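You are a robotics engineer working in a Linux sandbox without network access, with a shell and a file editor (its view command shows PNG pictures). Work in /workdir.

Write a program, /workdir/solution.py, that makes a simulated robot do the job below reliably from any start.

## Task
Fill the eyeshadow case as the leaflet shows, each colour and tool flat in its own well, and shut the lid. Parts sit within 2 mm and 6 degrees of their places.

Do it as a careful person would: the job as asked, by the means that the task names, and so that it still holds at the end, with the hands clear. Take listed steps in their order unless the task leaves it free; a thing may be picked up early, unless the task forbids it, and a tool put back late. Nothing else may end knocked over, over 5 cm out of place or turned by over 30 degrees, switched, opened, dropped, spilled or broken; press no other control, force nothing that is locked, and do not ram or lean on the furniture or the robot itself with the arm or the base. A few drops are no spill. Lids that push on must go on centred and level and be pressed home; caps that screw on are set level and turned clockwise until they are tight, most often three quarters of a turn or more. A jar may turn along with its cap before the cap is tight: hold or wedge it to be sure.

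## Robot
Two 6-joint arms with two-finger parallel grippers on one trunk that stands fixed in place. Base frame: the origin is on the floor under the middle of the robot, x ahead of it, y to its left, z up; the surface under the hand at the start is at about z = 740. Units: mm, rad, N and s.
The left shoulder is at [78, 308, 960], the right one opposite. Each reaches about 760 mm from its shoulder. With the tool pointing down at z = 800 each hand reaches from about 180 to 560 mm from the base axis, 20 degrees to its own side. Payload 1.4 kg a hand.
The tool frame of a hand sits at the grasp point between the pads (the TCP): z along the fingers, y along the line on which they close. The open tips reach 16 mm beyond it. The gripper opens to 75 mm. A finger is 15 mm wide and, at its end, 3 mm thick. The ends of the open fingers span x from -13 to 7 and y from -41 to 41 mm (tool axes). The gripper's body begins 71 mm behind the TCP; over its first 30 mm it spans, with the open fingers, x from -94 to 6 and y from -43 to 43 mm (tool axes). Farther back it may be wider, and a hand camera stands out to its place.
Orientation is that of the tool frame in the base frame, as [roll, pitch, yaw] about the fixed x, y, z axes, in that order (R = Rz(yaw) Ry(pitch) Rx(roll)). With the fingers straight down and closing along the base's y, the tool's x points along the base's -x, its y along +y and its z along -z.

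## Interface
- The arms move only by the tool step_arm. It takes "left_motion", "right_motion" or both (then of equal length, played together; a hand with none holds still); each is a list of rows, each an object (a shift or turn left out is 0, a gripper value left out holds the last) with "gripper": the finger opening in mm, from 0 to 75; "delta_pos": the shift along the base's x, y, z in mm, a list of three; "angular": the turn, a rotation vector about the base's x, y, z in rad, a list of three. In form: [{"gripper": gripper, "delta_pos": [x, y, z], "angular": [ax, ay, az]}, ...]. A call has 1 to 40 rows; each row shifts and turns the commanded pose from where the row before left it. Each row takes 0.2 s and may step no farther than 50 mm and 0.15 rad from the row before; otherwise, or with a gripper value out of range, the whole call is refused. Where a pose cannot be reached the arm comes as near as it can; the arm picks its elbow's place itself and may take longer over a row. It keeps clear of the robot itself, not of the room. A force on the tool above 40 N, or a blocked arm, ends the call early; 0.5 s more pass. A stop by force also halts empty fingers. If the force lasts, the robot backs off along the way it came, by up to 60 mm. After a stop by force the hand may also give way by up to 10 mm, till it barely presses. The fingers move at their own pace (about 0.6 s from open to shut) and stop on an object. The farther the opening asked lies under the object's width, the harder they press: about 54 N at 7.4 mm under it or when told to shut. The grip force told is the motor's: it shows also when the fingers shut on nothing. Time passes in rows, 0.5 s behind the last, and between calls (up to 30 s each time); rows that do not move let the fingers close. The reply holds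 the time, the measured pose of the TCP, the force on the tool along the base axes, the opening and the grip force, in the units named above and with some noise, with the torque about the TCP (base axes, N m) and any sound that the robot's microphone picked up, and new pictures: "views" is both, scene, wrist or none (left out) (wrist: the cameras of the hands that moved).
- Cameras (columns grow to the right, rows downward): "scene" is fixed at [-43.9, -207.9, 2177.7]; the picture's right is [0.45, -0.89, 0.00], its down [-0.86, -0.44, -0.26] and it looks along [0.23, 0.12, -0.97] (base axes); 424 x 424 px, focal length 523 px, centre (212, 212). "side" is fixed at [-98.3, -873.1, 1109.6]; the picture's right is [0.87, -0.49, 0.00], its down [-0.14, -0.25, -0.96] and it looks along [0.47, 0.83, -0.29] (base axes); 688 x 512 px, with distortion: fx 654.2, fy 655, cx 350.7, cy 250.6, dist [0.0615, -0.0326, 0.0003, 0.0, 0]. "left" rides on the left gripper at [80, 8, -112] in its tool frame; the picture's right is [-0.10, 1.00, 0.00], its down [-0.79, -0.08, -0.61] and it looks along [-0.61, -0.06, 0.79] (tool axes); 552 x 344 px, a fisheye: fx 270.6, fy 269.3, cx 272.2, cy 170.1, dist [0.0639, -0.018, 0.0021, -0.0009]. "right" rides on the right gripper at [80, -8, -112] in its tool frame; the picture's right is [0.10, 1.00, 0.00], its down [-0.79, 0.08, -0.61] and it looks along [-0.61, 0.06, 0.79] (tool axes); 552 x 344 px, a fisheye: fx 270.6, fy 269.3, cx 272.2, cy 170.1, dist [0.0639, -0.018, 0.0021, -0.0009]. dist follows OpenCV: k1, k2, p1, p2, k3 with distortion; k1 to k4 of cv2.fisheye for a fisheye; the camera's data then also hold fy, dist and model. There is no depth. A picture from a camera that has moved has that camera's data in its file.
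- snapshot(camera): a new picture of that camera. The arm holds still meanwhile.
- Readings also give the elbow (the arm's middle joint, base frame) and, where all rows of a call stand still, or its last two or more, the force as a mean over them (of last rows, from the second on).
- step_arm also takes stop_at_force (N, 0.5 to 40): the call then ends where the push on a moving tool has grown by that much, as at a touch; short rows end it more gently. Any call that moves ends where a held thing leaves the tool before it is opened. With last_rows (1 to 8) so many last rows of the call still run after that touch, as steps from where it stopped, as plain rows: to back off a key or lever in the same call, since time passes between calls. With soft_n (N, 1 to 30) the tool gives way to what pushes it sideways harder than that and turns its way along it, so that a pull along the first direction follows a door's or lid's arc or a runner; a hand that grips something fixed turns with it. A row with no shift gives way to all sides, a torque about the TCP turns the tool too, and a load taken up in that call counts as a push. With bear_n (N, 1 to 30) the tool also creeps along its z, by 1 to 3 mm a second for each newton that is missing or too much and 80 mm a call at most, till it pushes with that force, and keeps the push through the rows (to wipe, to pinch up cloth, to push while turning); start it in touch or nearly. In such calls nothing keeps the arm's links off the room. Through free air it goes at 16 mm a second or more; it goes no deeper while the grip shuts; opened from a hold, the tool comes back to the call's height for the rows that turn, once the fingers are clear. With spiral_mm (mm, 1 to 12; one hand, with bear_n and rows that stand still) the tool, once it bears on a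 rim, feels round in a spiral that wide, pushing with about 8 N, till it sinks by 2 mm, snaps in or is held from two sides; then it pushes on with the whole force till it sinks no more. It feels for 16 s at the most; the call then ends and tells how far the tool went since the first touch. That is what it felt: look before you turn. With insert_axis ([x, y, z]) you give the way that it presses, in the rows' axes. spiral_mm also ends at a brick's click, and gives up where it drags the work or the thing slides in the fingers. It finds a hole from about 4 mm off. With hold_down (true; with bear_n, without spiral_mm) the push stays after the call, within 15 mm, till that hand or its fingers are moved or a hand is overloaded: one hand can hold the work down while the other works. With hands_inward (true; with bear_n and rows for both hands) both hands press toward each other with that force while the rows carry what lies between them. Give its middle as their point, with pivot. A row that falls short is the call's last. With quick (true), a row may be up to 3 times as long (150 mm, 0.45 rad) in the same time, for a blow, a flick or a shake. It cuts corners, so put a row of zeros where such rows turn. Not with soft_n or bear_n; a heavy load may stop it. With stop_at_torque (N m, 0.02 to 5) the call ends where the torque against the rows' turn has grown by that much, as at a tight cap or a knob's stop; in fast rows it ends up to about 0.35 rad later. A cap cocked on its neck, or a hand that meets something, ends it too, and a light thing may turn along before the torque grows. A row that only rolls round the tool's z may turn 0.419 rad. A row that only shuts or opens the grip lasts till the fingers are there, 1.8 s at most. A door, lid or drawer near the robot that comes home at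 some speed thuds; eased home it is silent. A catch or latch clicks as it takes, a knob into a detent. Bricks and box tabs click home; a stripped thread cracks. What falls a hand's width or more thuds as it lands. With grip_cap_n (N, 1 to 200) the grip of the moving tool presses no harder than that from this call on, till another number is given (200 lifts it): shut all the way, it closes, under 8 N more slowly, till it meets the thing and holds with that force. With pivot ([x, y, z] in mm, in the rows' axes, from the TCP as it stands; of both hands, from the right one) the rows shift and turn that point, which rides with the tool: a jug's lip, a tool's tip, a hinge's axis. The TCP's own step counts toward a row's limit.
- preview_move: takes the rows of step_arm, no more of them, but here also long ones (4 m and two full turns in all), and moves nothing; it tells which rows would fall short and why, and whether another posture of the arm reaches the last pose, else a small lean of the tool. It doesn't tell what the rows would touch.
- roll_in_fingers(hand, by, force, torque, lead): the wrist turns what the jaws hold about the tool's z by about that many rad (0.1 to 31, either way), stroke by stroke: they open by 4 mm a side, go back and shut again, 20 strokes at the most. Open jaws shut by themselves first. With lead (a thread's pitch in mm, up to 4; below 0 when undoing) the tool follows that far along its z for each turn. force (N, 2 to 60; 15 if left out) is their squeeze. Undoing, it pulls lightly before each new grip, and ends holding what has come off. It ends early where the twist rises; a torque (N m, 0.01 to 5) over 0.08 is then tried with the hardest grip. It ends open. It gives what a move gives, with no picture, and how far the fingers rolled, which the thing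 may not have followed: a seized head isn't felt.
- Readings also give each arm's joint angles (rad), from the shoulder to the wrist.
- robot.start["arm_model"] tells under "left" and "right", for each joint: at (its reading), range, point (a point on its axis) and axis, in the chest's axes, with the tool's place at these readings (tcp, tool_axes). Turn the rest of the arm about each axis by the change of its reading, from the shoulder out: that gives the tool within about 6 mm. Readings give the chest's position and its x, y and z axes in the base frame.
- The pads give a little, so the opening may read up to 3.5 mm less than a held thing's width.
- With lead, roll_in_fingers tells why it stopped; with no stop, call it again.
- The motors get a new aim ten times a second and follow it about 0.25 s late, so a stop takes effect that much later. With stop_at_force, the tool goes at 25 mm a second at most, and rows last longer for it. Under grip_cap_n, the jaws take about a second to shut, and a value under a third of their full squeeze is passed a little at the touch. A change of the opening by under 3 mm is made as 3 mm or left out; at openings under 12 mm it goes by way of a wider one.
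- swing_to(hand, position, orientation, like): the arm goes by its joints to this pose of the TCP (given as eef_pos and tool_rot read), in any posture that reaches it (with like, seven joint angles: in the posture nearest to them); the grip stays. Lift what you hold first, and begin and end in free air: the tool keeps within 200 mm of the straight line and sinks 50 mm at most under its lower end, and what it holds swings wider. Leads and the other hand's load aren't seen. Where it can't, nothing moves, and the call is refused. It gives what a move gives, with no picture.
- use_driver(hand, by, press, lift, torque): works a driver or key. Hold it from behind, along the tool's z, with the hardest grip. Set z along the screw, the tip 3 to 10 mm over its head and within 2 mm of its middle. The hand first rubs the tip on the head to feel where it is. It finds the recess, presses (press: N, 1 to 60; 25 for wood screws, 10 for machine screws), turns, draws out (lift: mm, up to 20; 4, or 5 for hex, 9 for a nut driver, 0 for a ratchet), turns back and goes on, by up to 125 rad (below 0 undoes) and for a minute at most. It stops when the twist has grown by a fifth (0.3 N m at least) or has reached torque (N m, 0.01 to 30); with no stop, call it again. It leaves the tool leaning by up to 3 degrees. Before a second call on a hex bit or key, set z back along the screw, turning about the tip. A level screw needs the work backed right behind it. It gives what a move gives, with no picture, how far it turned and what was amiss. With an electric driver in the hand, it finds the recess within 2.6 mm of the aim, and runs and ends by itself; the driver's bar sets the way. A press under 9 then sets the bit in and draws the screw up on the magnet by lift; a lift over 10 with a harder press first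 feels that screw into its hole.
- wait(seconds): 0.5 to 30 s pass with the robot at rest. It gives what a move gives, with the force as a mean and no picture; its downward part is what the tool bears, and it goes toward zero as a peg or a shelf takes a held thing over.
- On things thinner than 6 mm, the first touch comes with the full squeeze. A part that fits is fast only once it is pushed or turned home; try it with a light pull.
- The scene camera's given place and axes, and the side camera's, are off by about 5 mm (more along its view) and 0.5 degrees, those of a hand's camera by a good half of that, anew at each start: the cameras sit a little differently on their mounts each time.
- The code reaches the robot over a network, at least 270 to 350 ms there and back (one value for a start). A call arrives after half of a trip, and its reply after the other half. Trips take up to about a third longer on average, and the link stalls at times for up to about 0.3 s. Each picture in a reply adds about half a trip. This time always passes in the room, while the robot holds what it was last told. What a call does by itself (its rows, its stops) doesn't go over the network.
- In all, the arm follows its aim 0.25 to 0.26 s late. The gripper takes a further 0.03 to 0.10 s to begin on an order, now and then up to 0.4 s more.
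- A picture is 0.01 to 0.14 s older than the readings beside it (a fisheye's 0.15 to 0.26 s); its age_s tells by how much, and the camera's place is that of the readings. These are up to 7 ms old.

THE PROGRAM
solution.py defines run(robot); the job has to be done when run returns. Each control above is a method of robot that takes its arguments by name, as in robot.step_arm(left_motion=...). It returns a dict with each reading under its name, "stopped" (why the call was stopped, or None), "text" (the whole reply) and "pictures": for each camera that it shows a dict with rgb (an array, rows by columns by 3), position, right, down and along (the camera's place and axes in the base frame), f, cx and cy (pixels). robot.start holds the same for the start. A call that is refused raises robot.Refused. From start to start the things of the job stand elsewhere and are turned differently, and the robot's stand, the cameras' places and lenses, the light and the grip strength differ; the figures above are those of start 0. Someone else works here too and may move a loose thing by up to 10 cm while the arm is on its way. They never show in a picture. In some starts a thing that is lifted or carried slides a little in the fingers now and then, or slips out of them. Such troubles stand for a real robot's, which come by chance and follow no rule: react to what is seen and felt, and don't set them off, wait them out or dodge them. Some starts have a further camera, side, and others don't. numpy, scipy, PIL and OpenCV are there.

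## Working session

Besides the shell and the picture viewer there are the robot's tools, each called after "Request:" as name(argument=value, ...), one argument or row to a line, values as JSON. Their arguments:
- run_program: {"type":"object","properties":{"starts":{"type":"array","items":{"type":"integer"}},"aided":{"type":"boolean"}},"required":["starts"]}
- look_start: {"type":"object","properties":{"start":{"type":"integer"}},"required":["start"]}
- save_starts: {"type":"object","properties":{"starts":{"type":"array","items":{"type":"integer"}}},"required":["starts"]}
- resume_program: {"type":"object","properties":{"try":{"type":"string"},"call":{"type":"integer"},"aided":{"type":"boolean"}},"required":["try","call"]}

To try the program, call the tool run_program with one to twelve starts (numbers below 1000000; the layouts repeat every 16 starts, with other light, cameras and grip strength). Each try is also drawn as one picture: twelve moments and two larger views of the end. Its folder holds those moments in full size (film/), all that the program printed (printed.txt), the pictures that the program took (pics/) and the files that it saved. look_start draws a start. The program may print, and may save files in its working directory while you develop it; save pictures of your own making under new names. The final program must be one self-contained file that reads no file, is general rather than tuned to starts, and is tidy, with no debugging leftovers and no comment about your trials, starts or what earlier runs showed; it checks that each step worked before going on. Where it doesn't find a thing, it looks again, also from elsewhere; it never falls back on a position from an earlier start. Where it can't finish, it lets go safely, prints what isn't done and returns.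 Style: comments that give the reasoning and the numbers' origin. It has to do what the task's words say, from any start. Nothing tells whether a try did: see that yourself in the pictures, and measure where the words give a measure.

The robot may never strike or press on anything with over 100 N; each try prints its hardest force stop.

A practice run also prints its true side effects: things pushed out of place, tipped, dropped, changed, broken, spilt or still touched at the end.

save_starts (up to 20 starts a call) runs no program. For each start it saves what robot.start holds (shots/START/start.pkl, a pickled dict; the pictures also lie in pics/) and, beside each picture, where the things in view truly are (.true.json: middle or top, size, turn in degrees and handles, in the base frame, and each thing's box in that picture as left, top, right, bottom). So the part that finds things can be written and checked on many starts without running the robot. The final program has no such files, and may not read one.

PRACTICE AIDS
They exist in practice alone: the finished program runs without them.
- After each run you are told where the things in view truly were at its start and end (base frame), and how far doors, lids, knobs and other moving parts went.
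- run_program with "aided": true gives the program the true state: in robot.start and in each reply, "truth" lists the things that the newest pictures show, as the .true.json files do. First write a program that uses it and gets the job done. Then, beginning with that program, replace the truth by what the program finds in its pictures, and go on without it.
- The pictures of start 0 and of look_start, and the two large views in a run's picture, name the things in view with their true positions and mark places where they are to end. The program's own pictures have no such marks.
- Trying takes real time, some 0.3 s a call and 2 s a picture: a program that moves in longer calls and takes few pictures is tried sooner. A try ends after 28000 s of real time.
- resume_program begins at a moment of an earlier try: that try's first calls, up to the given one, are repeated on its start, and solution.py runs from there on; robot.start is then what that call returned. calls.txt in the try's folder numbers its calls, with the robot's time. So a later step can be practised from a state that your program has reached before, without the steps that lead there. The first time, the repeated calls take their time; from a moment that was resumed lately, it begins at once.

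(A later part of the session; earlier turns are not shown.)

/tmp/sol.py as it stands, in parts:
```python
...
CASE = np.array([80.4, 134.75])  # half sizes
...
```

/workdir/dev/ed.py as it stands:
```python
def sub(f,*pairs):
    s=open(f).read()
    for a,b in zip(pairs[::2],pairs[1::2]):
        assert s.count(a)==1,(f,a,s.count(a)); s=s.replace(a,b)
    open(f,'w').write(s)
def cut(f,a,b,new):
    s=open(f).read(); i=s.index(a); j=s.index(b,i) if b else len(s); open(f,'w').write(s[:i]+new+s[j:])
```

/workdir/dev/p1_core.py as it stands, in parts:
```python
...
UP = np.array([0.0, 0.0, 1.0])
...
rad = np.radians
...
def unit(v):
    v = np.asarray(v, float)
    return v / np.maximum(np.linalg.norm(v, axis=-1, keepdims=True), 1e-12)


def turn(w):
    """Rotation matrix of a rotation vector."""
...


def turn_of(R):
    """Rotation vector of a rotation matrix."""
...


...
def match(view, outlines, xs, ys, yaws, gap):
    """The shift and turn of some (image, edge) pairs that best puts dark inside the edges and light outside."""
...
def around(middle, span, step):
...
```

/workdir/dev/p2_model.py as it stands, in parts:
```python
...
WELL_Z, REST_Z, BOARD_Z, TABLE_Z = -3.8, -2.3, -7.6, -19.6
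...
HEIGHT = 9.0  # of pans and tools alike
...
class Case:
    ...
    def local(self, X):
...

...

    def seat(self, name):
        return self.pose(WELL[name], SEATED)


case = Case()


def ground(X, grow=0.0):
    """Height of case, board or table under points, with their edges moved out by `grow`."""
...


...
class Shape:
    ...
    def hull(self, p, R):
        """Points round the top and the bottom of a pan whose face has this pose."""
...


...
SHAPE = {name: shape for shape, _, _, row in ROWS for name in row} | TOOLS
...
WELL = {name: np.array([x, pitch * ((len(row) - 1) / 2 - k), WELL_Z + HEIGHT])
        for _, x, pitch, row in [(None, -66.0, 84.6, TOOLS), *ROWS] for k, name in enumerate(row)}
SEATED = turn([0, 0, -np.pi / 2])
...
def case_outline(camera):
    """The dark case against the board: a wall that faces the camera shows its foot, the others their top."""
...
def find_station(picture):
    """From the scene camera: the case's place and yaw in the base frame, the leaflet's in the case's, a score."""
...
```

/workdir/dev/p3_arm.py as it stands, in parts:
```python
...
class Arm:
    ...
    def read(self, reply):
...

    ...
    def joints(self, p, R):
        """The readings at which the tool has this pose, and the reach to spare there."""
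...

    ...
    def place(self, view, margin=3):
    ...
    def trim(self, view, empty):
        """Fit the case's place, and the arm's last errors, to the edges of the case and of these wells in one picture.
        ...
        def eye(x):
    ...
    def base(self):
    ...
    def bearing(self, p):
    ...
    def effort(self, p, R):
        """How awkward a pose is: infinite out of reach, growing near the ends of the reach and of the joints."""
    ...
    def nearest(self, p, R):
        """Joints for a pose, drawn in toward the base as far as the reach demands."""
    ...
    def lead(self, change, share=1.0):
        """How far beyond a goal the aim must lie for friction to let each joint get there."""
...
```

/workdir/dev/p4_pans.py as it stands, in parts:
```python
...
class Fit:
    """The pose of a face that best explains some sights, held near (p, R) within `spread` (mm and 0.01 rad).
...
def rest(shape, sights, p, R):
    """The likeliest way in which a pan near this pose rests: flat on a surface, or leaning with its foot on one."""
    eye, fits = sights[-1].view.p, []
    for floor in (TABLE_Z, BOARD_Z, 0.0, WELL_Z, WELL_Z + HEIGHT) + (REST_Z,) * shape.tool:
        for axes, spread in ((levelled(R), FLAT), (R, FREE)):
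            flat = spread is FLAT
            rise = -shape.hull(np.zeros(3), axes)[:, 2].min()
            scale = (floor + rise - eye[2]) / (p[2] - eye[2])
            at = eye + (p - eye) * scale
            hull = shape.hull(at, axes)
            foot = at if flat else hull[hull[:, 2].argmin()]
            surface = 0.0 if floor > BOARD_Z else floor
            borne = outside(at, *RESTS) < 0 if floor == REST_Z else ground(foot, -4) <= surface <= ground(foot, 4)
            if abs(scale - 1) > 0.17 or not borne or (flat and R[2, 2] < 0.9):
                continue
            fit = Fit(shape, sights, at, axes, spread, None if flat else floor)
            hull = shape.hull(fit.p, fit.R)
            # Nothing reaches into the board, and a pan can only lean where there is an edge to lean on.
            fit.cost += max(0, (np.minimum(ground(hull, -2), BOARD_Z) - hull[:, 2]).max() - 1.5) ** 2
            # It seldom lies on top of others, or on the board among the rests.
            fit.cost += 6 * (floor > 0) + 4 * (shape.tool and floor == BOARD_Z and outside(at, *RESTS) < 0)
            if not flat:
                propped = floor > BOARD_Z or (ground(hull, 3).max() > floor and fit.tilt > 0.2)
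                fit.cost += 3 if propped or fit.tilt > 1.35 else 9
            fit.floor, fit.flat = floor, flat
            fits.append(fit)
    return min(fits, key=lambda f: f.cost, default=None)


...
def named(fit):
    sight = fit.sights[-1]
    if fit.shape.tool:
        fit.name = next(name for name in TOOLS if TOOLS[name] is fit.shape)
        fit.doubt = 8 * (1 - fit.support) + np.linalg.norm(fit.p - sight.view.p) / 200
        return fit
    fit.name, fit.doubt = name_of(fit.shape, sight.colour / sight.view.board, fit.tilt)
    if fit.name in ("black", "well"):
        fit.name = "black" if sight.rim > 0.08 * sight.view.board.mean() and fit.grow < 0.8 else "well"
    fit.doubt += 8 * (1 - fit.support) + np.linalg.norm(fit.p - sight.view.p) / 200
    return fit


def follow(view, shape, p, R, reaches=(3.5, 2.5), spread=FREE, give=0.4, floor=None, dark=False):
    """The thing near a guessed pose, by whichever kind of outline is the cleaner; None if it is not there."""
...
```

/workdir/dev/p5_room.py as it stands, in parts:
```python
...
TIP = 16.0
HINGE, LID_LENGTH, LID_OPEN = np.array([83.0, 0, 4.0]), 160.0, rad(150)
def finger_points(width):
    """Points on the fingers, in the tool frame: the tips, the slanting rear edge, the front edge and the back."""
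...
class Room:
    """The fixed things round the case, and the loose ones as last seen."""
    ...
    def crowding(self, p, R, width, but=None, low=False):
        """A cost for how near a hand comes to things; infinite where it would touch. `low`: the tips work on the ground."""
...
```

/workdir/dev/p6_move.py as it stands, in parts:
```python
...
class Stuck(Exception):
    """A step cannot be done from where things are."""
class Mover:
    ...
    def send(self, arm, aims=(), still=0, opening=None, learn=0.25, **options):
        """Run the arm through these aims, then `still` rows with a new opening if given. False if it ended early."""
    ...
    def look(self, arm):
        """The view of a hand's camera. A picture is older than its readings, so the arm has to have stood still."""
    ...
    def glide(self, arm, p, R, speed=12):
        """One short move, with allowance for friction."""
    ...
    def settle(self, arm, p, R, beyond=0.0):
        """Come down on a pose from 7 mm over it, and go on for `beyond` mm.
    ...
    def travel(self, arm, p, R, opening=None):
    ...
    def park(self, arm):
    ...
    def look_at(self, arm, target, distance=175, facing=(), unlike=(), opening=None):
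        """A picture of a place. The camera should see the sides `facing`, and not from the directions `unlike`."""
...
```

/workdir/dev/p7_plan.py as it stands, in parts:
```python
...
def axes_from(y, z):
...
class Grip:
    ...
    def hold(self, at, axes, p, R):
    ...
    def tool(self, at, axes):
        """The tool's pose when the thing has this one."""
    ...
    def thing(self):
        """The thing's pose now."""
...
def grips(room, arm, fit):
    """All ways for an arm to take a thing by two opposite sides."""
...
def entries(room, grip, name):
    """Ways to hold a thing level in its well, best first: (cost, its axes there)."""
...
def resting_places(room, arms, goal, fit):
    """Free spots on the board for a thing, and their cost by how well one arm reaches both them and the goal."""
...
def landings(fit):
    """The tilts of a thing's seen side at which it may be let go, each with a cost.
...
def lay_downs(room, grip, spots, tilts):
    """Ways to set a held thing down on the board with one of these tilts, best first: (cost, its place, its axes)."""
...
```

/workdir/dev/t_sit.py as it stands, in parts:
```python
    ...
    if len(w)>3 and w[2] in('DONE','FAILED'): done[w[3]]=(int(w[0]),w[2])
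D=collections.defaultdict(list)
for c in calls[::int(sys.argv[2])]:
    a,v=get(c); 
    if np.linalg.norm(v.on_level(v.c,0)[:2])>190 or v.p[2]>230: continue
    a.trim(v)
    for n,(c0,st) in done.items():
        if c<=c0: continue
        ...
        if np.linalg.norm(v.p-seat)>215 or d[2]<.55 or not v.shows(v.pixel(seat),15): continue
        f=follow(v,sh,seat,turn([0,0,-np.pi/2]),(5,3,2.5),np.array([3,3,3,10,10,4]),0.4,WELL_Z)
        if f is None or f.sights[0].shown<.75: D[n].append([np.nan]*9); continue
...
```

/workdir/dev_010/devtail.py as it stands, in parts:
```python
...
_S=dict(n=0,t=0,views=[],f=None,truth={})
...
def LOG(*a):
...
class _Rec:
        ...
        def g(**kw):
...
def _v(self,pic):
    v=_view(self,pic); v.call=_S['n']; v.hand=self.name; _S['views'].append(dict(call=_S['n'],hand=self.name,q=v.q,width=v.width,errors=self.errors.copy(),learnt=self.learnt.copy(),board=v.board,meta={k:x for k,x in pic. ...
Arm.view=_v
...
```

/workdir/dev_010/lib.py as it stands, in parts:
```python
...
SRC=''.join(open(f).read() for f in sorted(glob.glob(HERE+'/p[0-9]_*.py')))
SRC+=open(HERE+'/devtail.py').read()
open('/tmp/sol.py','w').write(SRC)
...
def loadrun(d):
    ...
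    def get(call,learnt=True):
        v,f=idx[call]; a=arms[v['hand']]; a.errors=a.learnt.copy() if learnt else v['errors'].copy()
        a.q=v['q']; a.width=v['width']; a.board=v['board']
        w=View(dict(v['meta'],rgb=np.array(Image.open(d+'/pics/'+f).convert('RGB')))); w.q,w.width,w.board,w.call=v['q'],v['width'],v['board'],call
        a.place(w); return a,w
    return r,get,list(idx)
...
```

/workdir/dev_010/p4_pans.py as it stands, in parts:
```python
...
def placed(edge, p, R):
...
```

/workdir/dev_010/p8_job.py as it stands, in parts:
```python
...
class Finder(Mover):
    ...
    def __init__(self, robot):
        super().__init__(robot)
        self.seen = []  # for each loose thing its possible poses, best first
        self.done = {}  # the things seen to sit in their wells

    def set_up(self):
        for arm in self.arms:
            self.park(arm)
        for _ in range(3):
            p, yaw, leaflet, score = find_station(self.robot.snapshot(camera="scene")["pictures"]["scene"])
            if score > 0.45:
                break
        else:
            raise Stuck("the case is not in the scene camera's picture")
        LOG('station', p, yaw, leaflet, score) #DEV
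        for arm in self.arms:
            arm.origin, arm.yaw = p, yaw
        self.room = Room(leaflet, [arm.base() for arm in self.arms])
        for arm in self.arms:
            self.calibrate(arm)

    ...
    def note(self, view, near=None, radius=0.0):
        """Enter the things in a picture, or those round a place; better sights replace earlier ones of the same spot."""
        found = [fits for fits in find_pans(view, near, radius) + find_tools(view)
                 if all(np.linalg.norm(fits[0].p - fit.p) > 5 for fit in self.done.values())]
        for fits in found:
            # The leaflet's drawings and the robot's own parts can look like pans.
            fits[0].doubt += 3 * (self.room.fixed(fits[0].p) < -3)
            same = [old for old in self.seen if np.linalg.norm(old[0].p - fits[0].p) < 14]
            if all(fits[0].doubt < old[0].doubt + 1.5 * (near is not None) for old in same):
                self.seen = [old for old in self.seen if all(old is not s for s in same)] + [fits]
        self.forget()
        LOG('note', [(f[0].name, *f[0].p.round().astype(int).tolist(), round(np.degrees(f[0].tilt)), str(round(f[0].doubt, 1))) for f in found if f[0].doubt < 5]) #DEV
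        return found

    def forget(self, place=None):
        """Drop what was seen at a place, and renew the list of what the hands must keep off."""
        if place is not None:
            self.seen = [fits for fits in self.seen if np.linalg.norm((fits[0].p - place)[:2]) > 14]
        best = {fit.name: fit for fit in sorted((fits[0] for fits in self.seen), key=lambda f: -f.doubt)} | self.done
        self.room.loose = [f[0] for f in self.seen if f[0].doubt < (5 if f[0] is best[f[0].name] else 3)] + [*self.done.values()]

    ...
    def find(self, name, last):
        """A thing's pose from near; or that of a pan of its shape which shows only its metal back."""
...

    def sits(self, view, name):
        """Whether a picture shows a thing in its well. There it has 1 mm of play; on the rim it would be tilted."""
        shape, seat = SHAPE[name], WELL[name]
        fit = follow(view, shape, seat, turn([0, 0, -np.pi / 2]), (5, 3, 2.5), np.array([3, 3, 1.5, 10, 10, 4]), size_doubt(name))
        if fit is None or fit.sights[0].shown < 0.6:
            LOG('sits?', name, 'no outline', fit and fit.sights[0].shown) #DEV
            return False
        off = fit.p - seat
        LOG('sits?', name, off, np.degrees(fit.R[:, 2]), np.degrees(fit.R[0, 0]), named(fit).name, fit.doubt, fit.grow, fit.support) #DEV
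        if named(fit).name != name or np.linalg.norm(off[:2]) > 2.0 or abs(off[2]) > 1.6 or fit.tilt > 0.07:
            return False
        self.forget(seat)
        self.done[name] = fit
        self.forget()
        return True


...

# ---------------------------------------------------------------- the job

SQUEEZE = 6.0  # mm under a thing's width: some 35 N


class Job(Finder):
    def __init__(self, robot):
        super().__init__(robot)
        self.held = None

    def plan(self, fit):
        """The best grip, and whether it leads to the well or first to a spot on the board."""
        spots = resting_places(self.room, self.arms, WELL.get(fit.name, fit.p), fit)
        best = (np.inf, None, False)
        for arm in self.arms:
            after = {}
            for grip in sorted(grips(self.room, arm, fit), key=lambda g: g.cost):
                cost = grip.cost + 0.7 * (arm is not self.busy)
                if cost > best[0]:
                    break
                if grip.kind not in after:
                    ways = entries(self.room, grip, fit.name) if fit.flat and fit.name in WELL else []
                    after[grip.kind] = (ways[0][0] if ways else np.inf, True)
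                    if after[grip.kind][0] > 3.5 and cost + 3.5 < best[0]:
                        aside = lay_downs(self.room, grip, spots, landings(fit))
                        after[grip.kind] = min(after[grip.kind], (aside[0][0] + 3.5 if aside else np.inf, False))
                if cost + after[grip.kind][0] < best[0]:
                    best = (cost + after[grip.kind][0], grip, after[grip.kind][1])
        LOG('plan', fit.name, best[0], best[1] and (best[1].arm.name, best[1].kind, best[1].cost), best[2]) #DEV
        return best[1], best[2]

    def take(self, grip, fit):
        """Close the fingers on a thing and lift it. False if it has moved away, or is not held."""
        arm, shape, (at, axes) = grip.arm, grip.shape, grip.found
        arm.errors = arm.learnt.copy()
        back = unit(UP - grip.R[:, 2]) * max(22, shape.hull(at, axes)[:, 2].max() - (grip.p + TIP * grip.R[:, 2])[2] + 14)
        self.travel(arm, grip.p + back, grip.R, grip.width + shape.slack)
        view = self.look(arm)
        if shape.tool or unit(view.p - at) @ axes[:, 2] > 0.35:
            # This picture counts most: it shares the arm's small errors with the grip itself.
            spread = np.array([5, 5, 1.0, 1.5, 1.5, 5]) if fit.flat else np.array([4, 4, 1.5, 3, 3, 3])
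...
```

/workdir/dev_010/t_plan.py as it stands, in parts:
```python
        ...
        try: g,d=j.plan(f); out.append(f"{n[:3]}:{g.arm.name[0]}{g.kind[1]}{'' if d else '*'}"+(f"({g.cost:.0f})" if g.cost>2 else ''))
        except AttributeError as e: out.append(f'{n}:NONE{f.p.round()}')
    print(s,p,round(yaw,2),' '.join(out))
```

```bash
cd /workdir/dev && python3 - <<'E'
from ed import *
sub('p2_model.py','''    def seat(self, name):
        return self.pose(WELL[name], SEATED)
''','''    def seat(self, name):
        return self.pose(WELL[name], SEATED)

    def sinks(self, X):
        """Whether all these points lie over one well, give or take 1.5 mm."""
        X = self.local(np.atleast_2d(X)) * [1, 1, 0] + UP * (WELL_Z + HEIGHT / 2)
        return any(SHAPE[name].distance(X, WELL[name], SEATED).max() < 2.4 for name in WELL)
''')
sub('p4_pans.py','''            if abs(scale - 1) > 0.17''','''            if borne and floor in (0.0, WELL_Z) and (flat or floor == WELL_Z):
                borne = case.sinks(hull if flat else foot) == (floor == WELL_Z)
            if abs(scale - 1) > 0.17''',"and fit.grow < 0.8 else","and fit.grow < sight.grow + 0.9 else")
cut('p8_job.py','    def sits(',None,'''    def trim(self, arm, view, but=None):
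        return arm.trim(view, [name for name in WELL if name not in self.room.filled and name != but])

    def find_case(self, arm):
        """Look for the case from higher up, as far round its last place as it may have been moved."""
        for distance in (260, 330):
            view = self.look_at(arm, case.p, distance)
            edge = placed(case_outline(case.local(view.p))[::3], np.zeros(3), case.R)
            case.p, yaw, _ = match(view, [(cv2.GaussianBlur(view.grey, (0, 0), 2), edge)], around(case.p[0], 120, 5),
                                   around(case.p[1], 120, 5), around(0, 0.6, 0.04), 6)
            case.R = turn(yaw * UP) @ case.R
            LOG('case found at', case.p, yaw) #DEV
            if self.trim(arm, view):
                return
        raise Stuck("the case is not to be seen")

    def sits(self, arm, view, name):
        """Whether a thing lies in its well, by this picture and, if that leaves it open, by more from other sides.

        In the well it has 1 mm of play. With an edge on the rim it would be 3.8 mm higher at that side.
        """
        shape, sights, eyes = SHAPE[name], [], []
        while True:
            fit = seated(self.trim(arm, view, name), name)
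            if fit:
                sights += fit.sights
                rise, off = misplaced(Fit(shape, sights, WELL[name], SEATED, AT_WELL, WELL_Z, 0.4, 0.4), name)
                LOG('sits?', name, len(sights), 'rise', rise, 'off', off, fit.p - WELL[name], np.degrees(fit.R[:2, 2]), fit.grow, fit.support) #DEV
                # One picture cannot tell a raised end of a tool from one that lies aside.
                if len(sights) > shape.tool and max(rise, off) < 1.5 + 0.2 * len(sights):
                    self.forget(case.seat(name)[0])
                    self.room.filled.append(name)
                    return True
                if len(sights) > shape.tool and max(rise, off) > 5 - len(sights):
                    return False
            else: #DEV
                LOG('sits?', name, 'no outline') #DEV
            eyes.append(view.p)
            if len(eyes) == 2 + bool(sights):
                return False
            view = self.look_at(arm, case.seat(name)[0], 150, facing=[unit([-0.6, 0, 1])] * shape.tool, unlike=eyes, opening=max(arm.opening, 45))


AT_WELL = np.array([3, 3, 3, 12, 12, 4])


def seated(view, name):
    """A thing at its well, in a view that is relative to the case; None if it does not show there."""
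    fit = view and follow(view, SHAPE[name], WELL[name], SEATED, (7, 4, 2.5), AT_WELL, floor=WELL_Z, dark=True)
    return fit if fit and fit.sights[0].shown > 0.6 and named(fit).name == name else None


def misplaced(fit, name):
    """By how many mm a thing at its well is higher at one side, and off the middle."""
    return np.ptp(fit.shape.corners @ fit.R[2]), np.linalg.norm((fit.p - WELL[name])[:2])
''')
s=open('p8_job.py').read()
open('p8_find.py','w').write(s)
import os; os.remove('p8_job.py')
sub('p8_find.py',"        self.done = {}  # the things seen to sit in their wells\n","",
"if all(np.linalg.norm(fits[0].p - fit.p) > 5 for fit in self.done.values())]","if all(np.linalg.norm(fits[0].p - case.seat(name)[0]) > 8 for name in self.room.filled)]",
""" key=lambda f: -f.doubt)} | self.done
        self.room.loose = [f[0] for f in self.seen if f[0].doubt < (5 if f[0] is best[f[0].name] else 3)] + [*self.done.values()]""",
""" key=lambda f: -f.doubt) if fit.name not in self.room.filled}
        self.room.loose = [f[0] for f in self.seen if f[0].doubt < (5 if f[0] is best.get(f[0].name) else 3)]""",
"            arm.origin, arm.yaw = p, yaw\n","            arm.origin, arm.yaw = p, yaw\n        case.p, case.R = np.zeros(3), np.eye(3)\n")
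open('p9_job.py','w').write('''

# ---------------------------------------------------------------- the job

SQUEEZE = 6.0  # mm under a thing's width: some 35 N


def name_clash(fit, name):
    """Whether a face is plainly of another colour than was thought."""
    return not fit.shape.tool and named(fit).name != name and fit.doubt < 3


def tip_height(p, R, width):
    """How far the fingers are from the ground under them."""
    X = p + finger_points(width) @ R.T
    return (X[:, 2] - ground(X)).min()


class Job(Finder):
    def __init__(self, robot):
        super().__init__(robot)
        self.held = None

    def spots(self, fit):
        return resting_places(self.room, self.arms, case.seat(fit.name)[0] if fit.name in WELL else fit.p, fit)

    def plan(self, fit):
        """The best grip, and whether it leads to the well or first to a spot on the board."""
        spots = self.spots(fit)
        best = (np.inf, None, False)
        for arm in self.arms:
            after = {}
            for grip in sorted(grips(self.room, arm, fit), key=lambda g: g.cost):
                cost = grip.cost + 0.7 * (arm is not self.busy)
                if cost > best[0]:
                    break
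                if grip.kind not in after:
                    ways = entries(self.room, grip, fit.name) if fit.flat and fit.name in WELL else []
                    after[grip.kind] = (ways[0][0] if ways else np.inf, True)
                    if after[grip.kind][0] > 3.5 and cost + 3.5 < best[0]:
                        aside = lay_downs(self.room, grip, spots, landings(fit))
                        after[grip.kind] = min(after[grip.kind], (aside[0][0] + 3.5 if aside else np.inf, False))
                if cost + after[grip.kind][0] < best[0]:
                    best = (cost + after[grip.kind][0], grip, after[grip.kind][1])
        LOG('plan', fit.name, best[0], best[1] and (best[1].arm.name, best[1].kind, best[1].cost), best[2]) #DEV
        return best[1], best[2]

    def sight(self, view, grip, fit):
        """A thing's pose in the picture from just over it, which shares the arm's errors with the grip; None if it is gone."""
        (at, axes), shape = grip.found, grip.shape
        if not shape.tool and unit(view.p - at) @ axes[:, 2] < 0.35:
            return at, axes
        # The outline's size tells the height less well than the ground does.
        spread = np.array([5, 5, 0.1, 1, 1, 5]) if fit.flat else np.array([4, 4, 0.7, 3, 3, 3])
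        now = follow(view, shape, at, axes, (10, 6, 3.5, 2.5), spread)
        if now is None or name_clash(now, fit.name):
            LOG('gone', now and now.name) #DEV
            return None
        turned = turn_of(now.R @ axes.T)
        LOG('sight', at, now.p - at, np.degrees(turned), now.support, now.grow) #DEV
        return now.p, turn(turned * UP * (not shape.round) if fit.flat else turned) @ axes

    def touch_down(self, arm, p, R):
        """Learn the arm's error in height here, by setting the open fingertips on the ground beside the thing."""
        self.settle(arm, p - UP * tip_height(p, R, arm.width), R, beyond=6.0)
        error = tip_height(*arm.pose(), arm.width)
        LOG('touch', error, arm.pose()[0] - p) #DEV
        if abs(error) < 3.5:
            arm.errors[2] += error
        return error < 6

    def take(self, grip, fit):
        """Close the fingers on a thing and lift it. False if it has moved away, or is not held."""
        arm, shape = grip.arm, grip.shape
        arm.errors = arm.learnt.copy()
        back = unit(UP - grip.R[:, 2]) * max(22, shape.hull(*grip.found)[:, 2].max() - (grip.p + TIP * grip.R[:, 2])[2] + 14)
        if not self.travel(arm, grip.p + back, grip.R, grip.width + shape.slack):
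            return False
        view, on_case = self.look(arm), case.distance(fit.p) < 0
        if on_case:
            self.trim(arm, view)
        pose = self.sight(view, grip, fit)
        if pose and fit.flat and not on_case:
            clear = self.touch_down(arm, *grip.tool(*pose))
            arm.place(view)
            pose = clear and self.sight(view, grip, fit)
            if not pose:
                self.glide(arm, grip.p + back, grip.R)
        if not pose:
            self.forget(fit.p)
            self.note(view, fit.p, 130)
            return False
        p, R = grip.tool(*pose)
        for _ in range(4):
            miss = self.settle(arm, p, R)
            if np.linalg.norm(miss[:2]) < 2.5 and abs(miss[2]) < (0.7 if shape.tool else 1.0):
                break
        self.grip(arm, grip.width - SQUEEZE)
        LOG('closed', arm.width, arm.squeeze, arm.pose()[0] - p) #DEV
        self.forget(fit.p)
        self.held = grip
        if self.holding():
            grip.hold(*pose, *arm.pose())
            self.feel(self.look(arm), np.array([3, 3, 0.2, 5, 5, 2]))
            self.glide(arm, p + back, R)
        if not self.holding():
            self.let_go(shape.slack, back)
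        return self.held is not None

    def holding(self):
        """The pads give, so that the opening reads up to 3.5 mm under the width; empty, they shut by SQUEEZE."""
        return bool(self.held) and -4.2 < self.held.arm.width - self.held.width < 2.5 and self.held.arm.squeeze > 4

    def let_go(self, slack, away):
        arm = self.held.arm
        p, R = arm.pose()
        self.grip(arm, self.held.width + slack)
        self.held = None
        self.glide(arm, p + away, R)

    def feel(self, view, spread):
        """Measure how the thing sits in the fingers. The pads centre it and square it to themselves."""
        grip, shape = self.held, self.held.shape
        normal = unit(grip.axes[:, 2] * [1, 0, 1])
        long = unit(np.cross(np.cross(normal, grip.axes[:, 0]), normal))
        if not shape.round:
            long = np.array([0, np.sign(long[1]), 0]) if abs(long[1]) > 0.7 else unit(long * [1, 0, 1])
        p, R = grip.arm.pose()
        at, axes = p + R @ (grip.at * [1, 0, 1]), R @ np.c_[long, np.cross(normal, long), normal]
        grip.hold(at, axes, p, R)
        if not shape.tool and unit(view.p - at) @ axes[:, 2] < 0.35:
            return False
        fit = follow(view, shape, at, axes, (10, 6, 3.5, 2.5), spread)
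        if fit is None:
            LOG('not felt') #DEV
            return False
        grip.hold(fit.p, fit.R, p, R)
        LOG('held', grip.at, grip.axes[:, 2], 'moved', fit.p - at, np.degrees(turn_of(fit.R @ axes.T)), 'grow', fit.grow, fit.support) #DEV
        return True

    def sunk(self, seat, tag): #DEV
        at, axes = self.held.thing() #DEV
        u = turn([0, 0, self.held.arm.bearing(seat)]) #DEV
        LOG(' ', tag, 'rt', (at - seat + WELL_Z * UP) @ u, 'xy', (at - seat)[:2], 'tilt', np.degrees(axes[:2, 2]).round(1), 'yaw', np.degrees(axes[0, 0]), 'tips', tip_height(*self.held.arm.pose(), self.held.width)) #DEV

    def peck(self, seat, axes, tries):
        """Lower the level thing onto its well till it goes in. It has 0.9 mm of play, about the arm's scatter."""
        grip, arm = self.held, self.held.arm
        rim = seat - WELL_Z * UP
        p, R = grip.tool(rim, axes)
        bare = min(-WELL_Z, tip_height(p, R, grip.width))

        def is_in():
            # If the fingertips meet the case first there is nothing to feel, and the aim alone must do.
            off = grip.thing()[0] - rim
            return off[2] < -0.6 * bare and np.linalg.norm(off[:2]) < 2.5 if bare > 1.4 else np.linalg.norm(off[:2]) < 0.7

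        shift = np.zeros(3)
        for _ in range(tries):
            self.settle(arm, p + shift, R, beyond=5.0)
            self.sunk(seat, 'peck') #DEV
            if self.holding() and not is_in():
                # On the rim: slide it toward the middle. The soft arm needs a long lead for that.
                off = (grip.thing()[0] - rim) * [1, 1, 0]
                goal = arm.nearest(p - 5 * unit(off) * (bare > 1.4) - 5 * UP, R)
                self.send(arm, np.linspace(arm.aim, goal + arm.lead(goal - arm.q), 6)[1:], still=1, learn=0)
                self.sunk(seat, 'slide') #DEV
                shift -= 0.35 * off
            if not self.holding() or is_in():
                break
        return self.holding() and is_in()

    def insert(self, name):
        """Carry the held thing to its well and leave it there. False if it is lost or does not go in."""
        grip, arm = self.held, self.held.arm
        for _ in range(3):
            ways = entries(self.room, grip, name)
            if not ways:
                return False
            p, R = grip.tool(case.seat(name)[0] + 10 * UP, ways[0][1])
            if np.linalg.norm(arm.pose()[0] - p) > 20:
                self.travel(arm, p + 12 * UP, R)
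            if self.holding():
                self.settle(arm, p, R)
            if not self.holding():
                return False
            view = self.look(arm)
            if not self.trim(arm, view, name):
                self.find_case(arm)
                continue
            # What slides in the fingers slides mostly down.
            self.feel(view, np.array([0.7, 0.7, 2, 5, 5, 2]))
            ways = entries(self.room, grip, name)
            if ways and self.peck(case.seat(name)[0], ways[0][1], 3):
                self.let_go(8, 24 * UP)
                return True
            if not self.holding():
                return False
        return False

    def put_down(self, fit):
        """Set the held thing on a free spot of the board, face up if the hand can turn that far."""
        grip, arm = self.held, self.held.arm
        self.glide(arm, arm.pose()[0] + UP * max(0, 32 - arm.pose()[0][2]), arm.pose()[1])
        fit.flat = False
        ways = lay_downs(self.room, grip, self.spots(fit), landings(fit))
        if not ways:
            raise Stuck(f"there is no room to set the {fit.name} down")
        _, at, axes = ways[0]
        p, R = grip.tool(at, axes)
        LOG('put down', at, axes[:, 2], ways[0][0]) #DEV
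        self.travel(arm, p + 24 * UP, R)
        for _ in range(2):
            if not self.holding() or abs(self.settle(arm, p, R)[2]) < 1.5:
                break
        self.let_go(12, 34 * unit(UP - arm.pose()[1][:, 2]))

    def fill(self, name):
        last = np.array([60, 240 if SHAPE[name].round else -260, BOARD_Z])
        for _ in range(6):
            fit = self.find(name, last)
            last = fit.p
            LOG('found', fit.name, fit.p, fit.R[:, 2], fit.floor, fit.flat, fit.doubt) #DEV
            if fit.name == name and np.linalg.norm(fit.p - case.seat(name)[0]) < 3 and self.sits(self.busy, fit.sights[-1].view, name):
                return
            grip, direct = self.plan(fit)
            if grip is None:
                raise Stuck(f"no hand can take the {name}")
            if not self.take(grip, fit):
                continue
            if direct and self.insert(name):
                if self.sits(grip.arm, self.look(grip.arm), name):
                    return
                last = case.seat(name)[0]
                continue
            if self.holding():
                self.put_down(fit)
            else:
                LOG('LOST', grip.arm.pose()[0], grip.arm.width) #DEV
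                self.let_go(grip.shape.slack, 20 * UP)
            last = grip.arm.pose()[0] * [1, 1, 0]
            self.note(self.look(grip.arm), last, 60)
        raise Stuck(f"the {name} does not go into its well")

    def do(self):
        self.set_up()
        for name in WELL:
            try:
                self.fill(name)
                LOG('DONE', name) #DEV
            except Stuck as why:
                print(why)
                LOG('FAILED', name, why) #DEV
        if self.busy:
            self.park(self.busy)


def run(robot):
    Job(robot).do()
''')
sub('lib.py',"        a.place(w); return a,w","        a.place(w); case.p,case.R=v.get('case',(np.zeros(3),np.eye(3))); return a,w")
sub('devtail.py',"board=v.board,meta","board=v.board,case=(case.p.copy(),case.R.copy()),filled=list(_S['job'].room.filled),meta")
sub('t_plan.py',"except AttributeError as e","except (AttributeError,TypeError) as e")
sub('t_sit.py',"    a.trim(v)\n","    v=a.trim(v,[n for n in WELL if n not in done or c<done[n][0]-150] if len(sys.argv)>3 else [])\n    if v is None: print('no trim',c); continue\n    keep=case.p,case.R\n",
"0.4,WELL_Z)","0.4,WELL_Z,True)","    a,v=get(c); \n","    a,v=get(c); case.p,case.R=keep\n","D=collections","keep=case.p,case.R\nD=collections")
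E
python3 t_plan.py 0 3 6 12 2>&1 | tail; (python3 t_sit.py 010_start6 4 | grep -E "760|trim|brush" & python3 t_sit.py 010_start6 4 w | grep -E "760|trim|brush" > /tmp/o; wait; echo; cat /tmp/o) | cut -c1-170
```

```text
0 [ 384.  -110.   759.6] 0.0 whi:l0 yel:l27 ora:r0 red:l21 pin:l27 pur:l38 gre:l0 tea:l0 blu:l0 gre:l14 bla:r27 ros:r0 bro:r0 pen:r0 app:r0 bru:r12
3 [336.  -60.  759.6] 0.0 yel:l27 ora:l0 red:l0 pin:l14 pur:l21 gre:l0 tea:l0 gre:l0 bro:l0 pea:r0 cha:r0 ros:r0 pen:r0 app:r0 bru:r12
6 [340.  -60.  759.6] -0.01 whi:l0 yel:l0 ora:l0 red:l0 pin:l14 pur:l21 blu:l0 gre:l0 bro:l0 bla:l14 pea:r0 ros:r0 bro:r0 pen:r0 app:r0 bru:r12
12 [404.  -60.  759.6] 0.0 whi:l0 yel:l0 ora:l0 red:l14 pin:l21 pur:l27 gre:l0 tea:l0 gre:l21 bro:r0 bla:r0 pea:r14 cha:r7 pen:r0 app:r0 bru:r12
no trim 2977
brush DONE [] 45/46 med [ 0.93  0.43  0.48  0.   -0.73  0.26  0.16  0.97  0.  ] sd [0.36 0.64 0.53 0.   1.08 0.57 0.18] p95 [0.04 7.52]
champagne DONE (760.0, 0) 29/38 med [-0.22 -0.63  0.28 -0.08  0.23 -0.39  0.78  1.    1.  ] sd [0.28 0.78 0.15 0.7  0.49 0.25 0.12] p95 [0.93 0.94]
rose FAILED (760.0, 0) 27/34 med [-0.24 -0.41  0.32  0.24 -0.33  0.32  0.8   1.    1.  ] sd [0.36 0.59 0.11 0.62 0.15 0.16 0.09] p95 [0.97 0.63]
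orange FAILED (760.0, 0) 16/21 med [ 0.38 -0.52  0.22  0.97  0.12  0.   -0.19  1.    0.  ] sd [0.3  0.84 0.08 0.51 0.49 0.   0.18] p95 [1.26 0.78]
red FAILED (760.0, 0) 17/21 med [-0.22 -0.73  0.27  1.53  0.28  0.   -0.12  1.    0.  ] sd [0.63 0.42 0.25 1.99 1.19 0.01 0.43] p95 [9.65 3.28]

no trim 2977
brush DONE [] 45/46 med [ 0.95  0.53  0.58  0.   -0.91  0.23  0.17  0.97  0.  ] sd [0.33 0.5  0.53 0.   1.06 0.63 0.18] p95 [0.04 6.76]
champagne DONE (760.0, 0) 29/38 med [-0.17 -0.4   0.34 -0.06  0.24 -0.35  0.79  1.    1.  ] sd [0.19 0.52 0.16 0.7  0.39 0.22 0.12] p95 [1.03 0.96]
rose FAILED (760.0, 0) 27/34 med [-0.22 -0.26  0.33  0.27 -0.37  0.32  0.82  1.    1.  ] sd [0.2  0.38 0.13 0.59 0.15 0.17 0.08] p95 [1.07 0.69]
orange FAILED (760.0, 0) 16/21 med [ 0.34 -0.53  0.24  0.93 -0.04 -0.   -0.16  1.    0.  ] sd [0.31 0.5  0.07 0.91 0.55 0.   0.21] p95 [1.23 0.79]
red FAILED (760.0, 0) 17/21 med [-0.14 -0.61  0.28  1.56  0.25  0.   -0.12  1.    0.  ] sd [0.45 0.14 0.25 2.09 1.13 0.01 0.42] p95 [9.65 3.36]
```

```bash
cd /workdir/dev && python3 - <<'E'
from ed import *
s=open('p7_plan.py').read()
s+='''

STRADDLE = 46.0  # the opening round the lid's side, which is 8 mm deep with its skirt


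def straddle(arm, angle, radius, ahead):
    """A tool pose with a finger on either face of the lid, coming in over the lid's side edge.

    The fingers point inward, `ahead`, and the more down the lower the lid is, so that the hand stays off the board.
    They roll only three quarters as far as the lid turns, which keeps the wrist within its range.
    """
    share = angle / LID_OPEN
    z = unit([ahead + 0.2 * share, -arm.side, 0.55 * share - 0.95])
    rolled = np.pi / 2 + 0.75 * (angle - np.pi / 2)
    across_lid = arm.side * np.array([np.sin(rolled), 0, np.cos(rolled)])
    R = axes_from(unit(np.cross(np.cross(z, across_lid), z)) * -1, z)
    # Both tips are 18 mm or more inside the edge, and the lid's plane runs midway between the fingers' ends.
    inset = 18 + abs(R[1, 1]) * STRADDLE / 2
    p = HINGE + radius * np.array([-np.cos(angle), 0, np.sin(angle)]) + [0, arm.side * (CASE[1] - inset / 2), 0]
    return case.pose(p + z * (inset / 2 / abs(z[1]) - TIP), R)
'''
open('p7_plan.py','w').write(s)
E
cat > t_lid.py <<'E'
from lib import *
class FakeRobot: pass
for s in range(16):
    S=pickle.load(open(f'../shots/{s}/start.pkl','rb')); r=FakeRobot(); r.start=S; j=Job(r)
    p,yaw,leaf,sc=find_station(S['pictures']['scene'])
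    for a in j.arms: a.origin,a.yaw=p,yaw
    j.room=Room(leaf,[a.base() for a in j.arms]); j.room.lid_open=False; out=[]
    for a in j.arms:
        for rho,ah in ((120,.2),(120,.5),(100,.5),(100,.9)):
            P=[straddle(a,rad(f),rho,ah) for f in (150,120,90,60,35,14)]
            out.append(f"{max(a.effort(*x) for x in P):.0f}/{max(j.room.crowding(*x,STRADDLE) for x in P):.0f}")
        out.append('|')
    print(s,p[:2],*out)
for a in j.arms:
  for f in (150,90,40,14):
    p,R=straddle(a,rad(f),120,.35); n=np.array([np.sin(rad(f)),0,np.cos(rad(f))]); o=[]
    for sd in(1,-1):
        X=p+np.array([[x,sd*STRADDLE/2,z] for z in np.arange(16,-50,-1.) for x in (6,-4-max(0,16-z)*.9)])@R.T; ins=X[:,1]*a.side<CASE[1]; d=((X-HINGE)@n)[ins]; o.append(('n',round(d.min()),round(d.max()),'tip',X[:2].round().tolist()))
    print(a.name,f,R[:,0],np.degrees(a.joints(p,R)[0]).round(),*o)
E
python3 t_lid.py
```

```text
0 [ 384. -110.] inf/inf inf/inf inf/inf inf/inf | inf/inf inf/inf inf/inf inf/inf |
1 [392. -98.] inf/inf inf/inf inf/inf inf/inf | inf/inf inf/inf inf/inf inf/inf |
2 [440. -20.] inf/inf inf/inf inf/inf inf/inf | inf/inf inf/inf inf/inf inf/inf |
3 [336. -60.] inf/inf inf/inf inf/inf inf/inf | inf/inf inf/inf inf/inf inf/inf |
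4 [330.   0.] inf/inf inf/inf inf/inf inf/inf | inf/inf inf/inf inf/inf inf/inf |
5 [496. -62.] inf/inf inf/inf inf/inf inf/inf | inf/inf inf/inf inf/inf inf/inf |
6 [340. -60.] inf/inf inf/inf inf/inf inf/inf | inf/inf inf/inf inf/inf inf/inf |
7 [ 394. -102.] inf/inf inf/inf inf/inf inf/inf | inf/inf inf/inf inf/inf inf/inf |
8 [ 392. -116.] inf/inf inf/inf inf/inf inf/inf | inf/inf inf/inf inf/inf inf/inf |
9 [ 390. -116.] inf/inf inf/inf inf/inf inf/inf | inf/inf inf/inf inf/inf inf/inf |
10 [ 500. -108.] inf/inf inf/inf inf/inf inf/inf | inf/inf inf/inf inf/inf inf/inf |
11 [438.  40.] inf/inf inf/inf inf/inf inf/inf | inf/inf inf/inf inf/inf inf/inf |
12 [404. -60.] inf/inf inf/inf inf/inf inf/inf | inf/inf inf/inf inf/inf inf/inf |
13 [ 438. -152.] inf/inf inf/inf inf/inf inf/inf | inf/inf inf/inf inf/inf inf/inf |
14 [ 386. -110.] inf/inf inf/inf inf/inf inf/inf | inf/inf inf/inf inf/inf inf/inf |
15 [344. -62.] inf/inf inf/inf inf/inf inf/inf | inf/inf inf/inf inf/inf inf/inf |
left 150 [0.7  0.11 0.7 ] [  17.   53.  121.  -58.   49. -156.] ('n', -37, -8, 'tip', [[187.0, 92.0, 77.0], [180.0, 91.0, 70.0]]) ('n', 16, 29, 'tip', [[212.0, 117.0, 48.0], [205.0, 116.0, 41.0]])
left 90 [ 0.   -0.53  0.85] [ 16.  27. 138. -34.  49. 137.] ('n', -32, -15, 'tip', [[68.0, 99.0, 117.0], [68.0, 104.0, 108.0]]) ('n', 18, 27, 'tip', [[110.0, 114.0, 126.0], [110.0, 119.0, 117.0]])
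left 40 [-0.46 -0.66  0.59] [ 19.  22. 151. -33.  53. 103.] ('n', -26, -17, 'tip', [[-27.0, 113.0, 64.0], [-22.0, 119.0, 58.0]]) ('n', 18, 29, 'tip', [[12.0, 108.0, 89.0], [16.0, 115.0, 83.0]])
left 14 [-0.66 -0.62  0.43] [ 22.  31. 151. -41.  55.  88.] ('n', -29, -10, 'tip', [[-49.0, 113.0, 10.0], [-42.0, 119.0, 5.0]]) ('n', 7, 38, 'tip', [[-16.0, 99.0, 39.0], [-10.0, 105.0, 35.0]])
right 150 [ 0.7  -0.11  0.7 ] [  -2.   50.  124.  -46.   33. -171.] ('n', 16, 29, 'tip', [[212.0, -117.0, 48.0], [205.0, -116.0, 41.0]]) ('n', -37, -8, 'tip', [[187.0, -92.0, 77.0], [180.0, -91.0, 70.0]])
right 90 [0.   0.53 0.85] [ -7.  24. 135.  -8.  34. 111.] ('n', 18, 27, 'tip', [[110.0, -114.0, 126.0], [110.0, -119.0, 117.0]]) ('n', -32, -15, 'tip', [[68.0, -99.0, 117.0], [68.0, -104.0, 108.0]])
right 40 [-0.46  0.66  0.59] [-10.  20. 146.  -2.  38.  68.] ('n', 18, 29, 'tip', [[12.0, -108.0, 89.0], [16.0, -115.0, 83.0]]) ('n', -26, -17, 'tip', [[-27.0, -113.0, 64.0], [-22.0, -119.0, 58.0]])
right 14 [-0.66  0.62  0.43] [ -7.  28. 149. -12.  42.  54.] ('n', 7, 38, 'tip', [[-16.0, -99.0, 39.0], [-10.0, -105.0, 35.0]]) ('n', -29, -10, 'tip', [[-49.0, -113.0, 10.0], [-42.0, -119.0, 5.0]])
```

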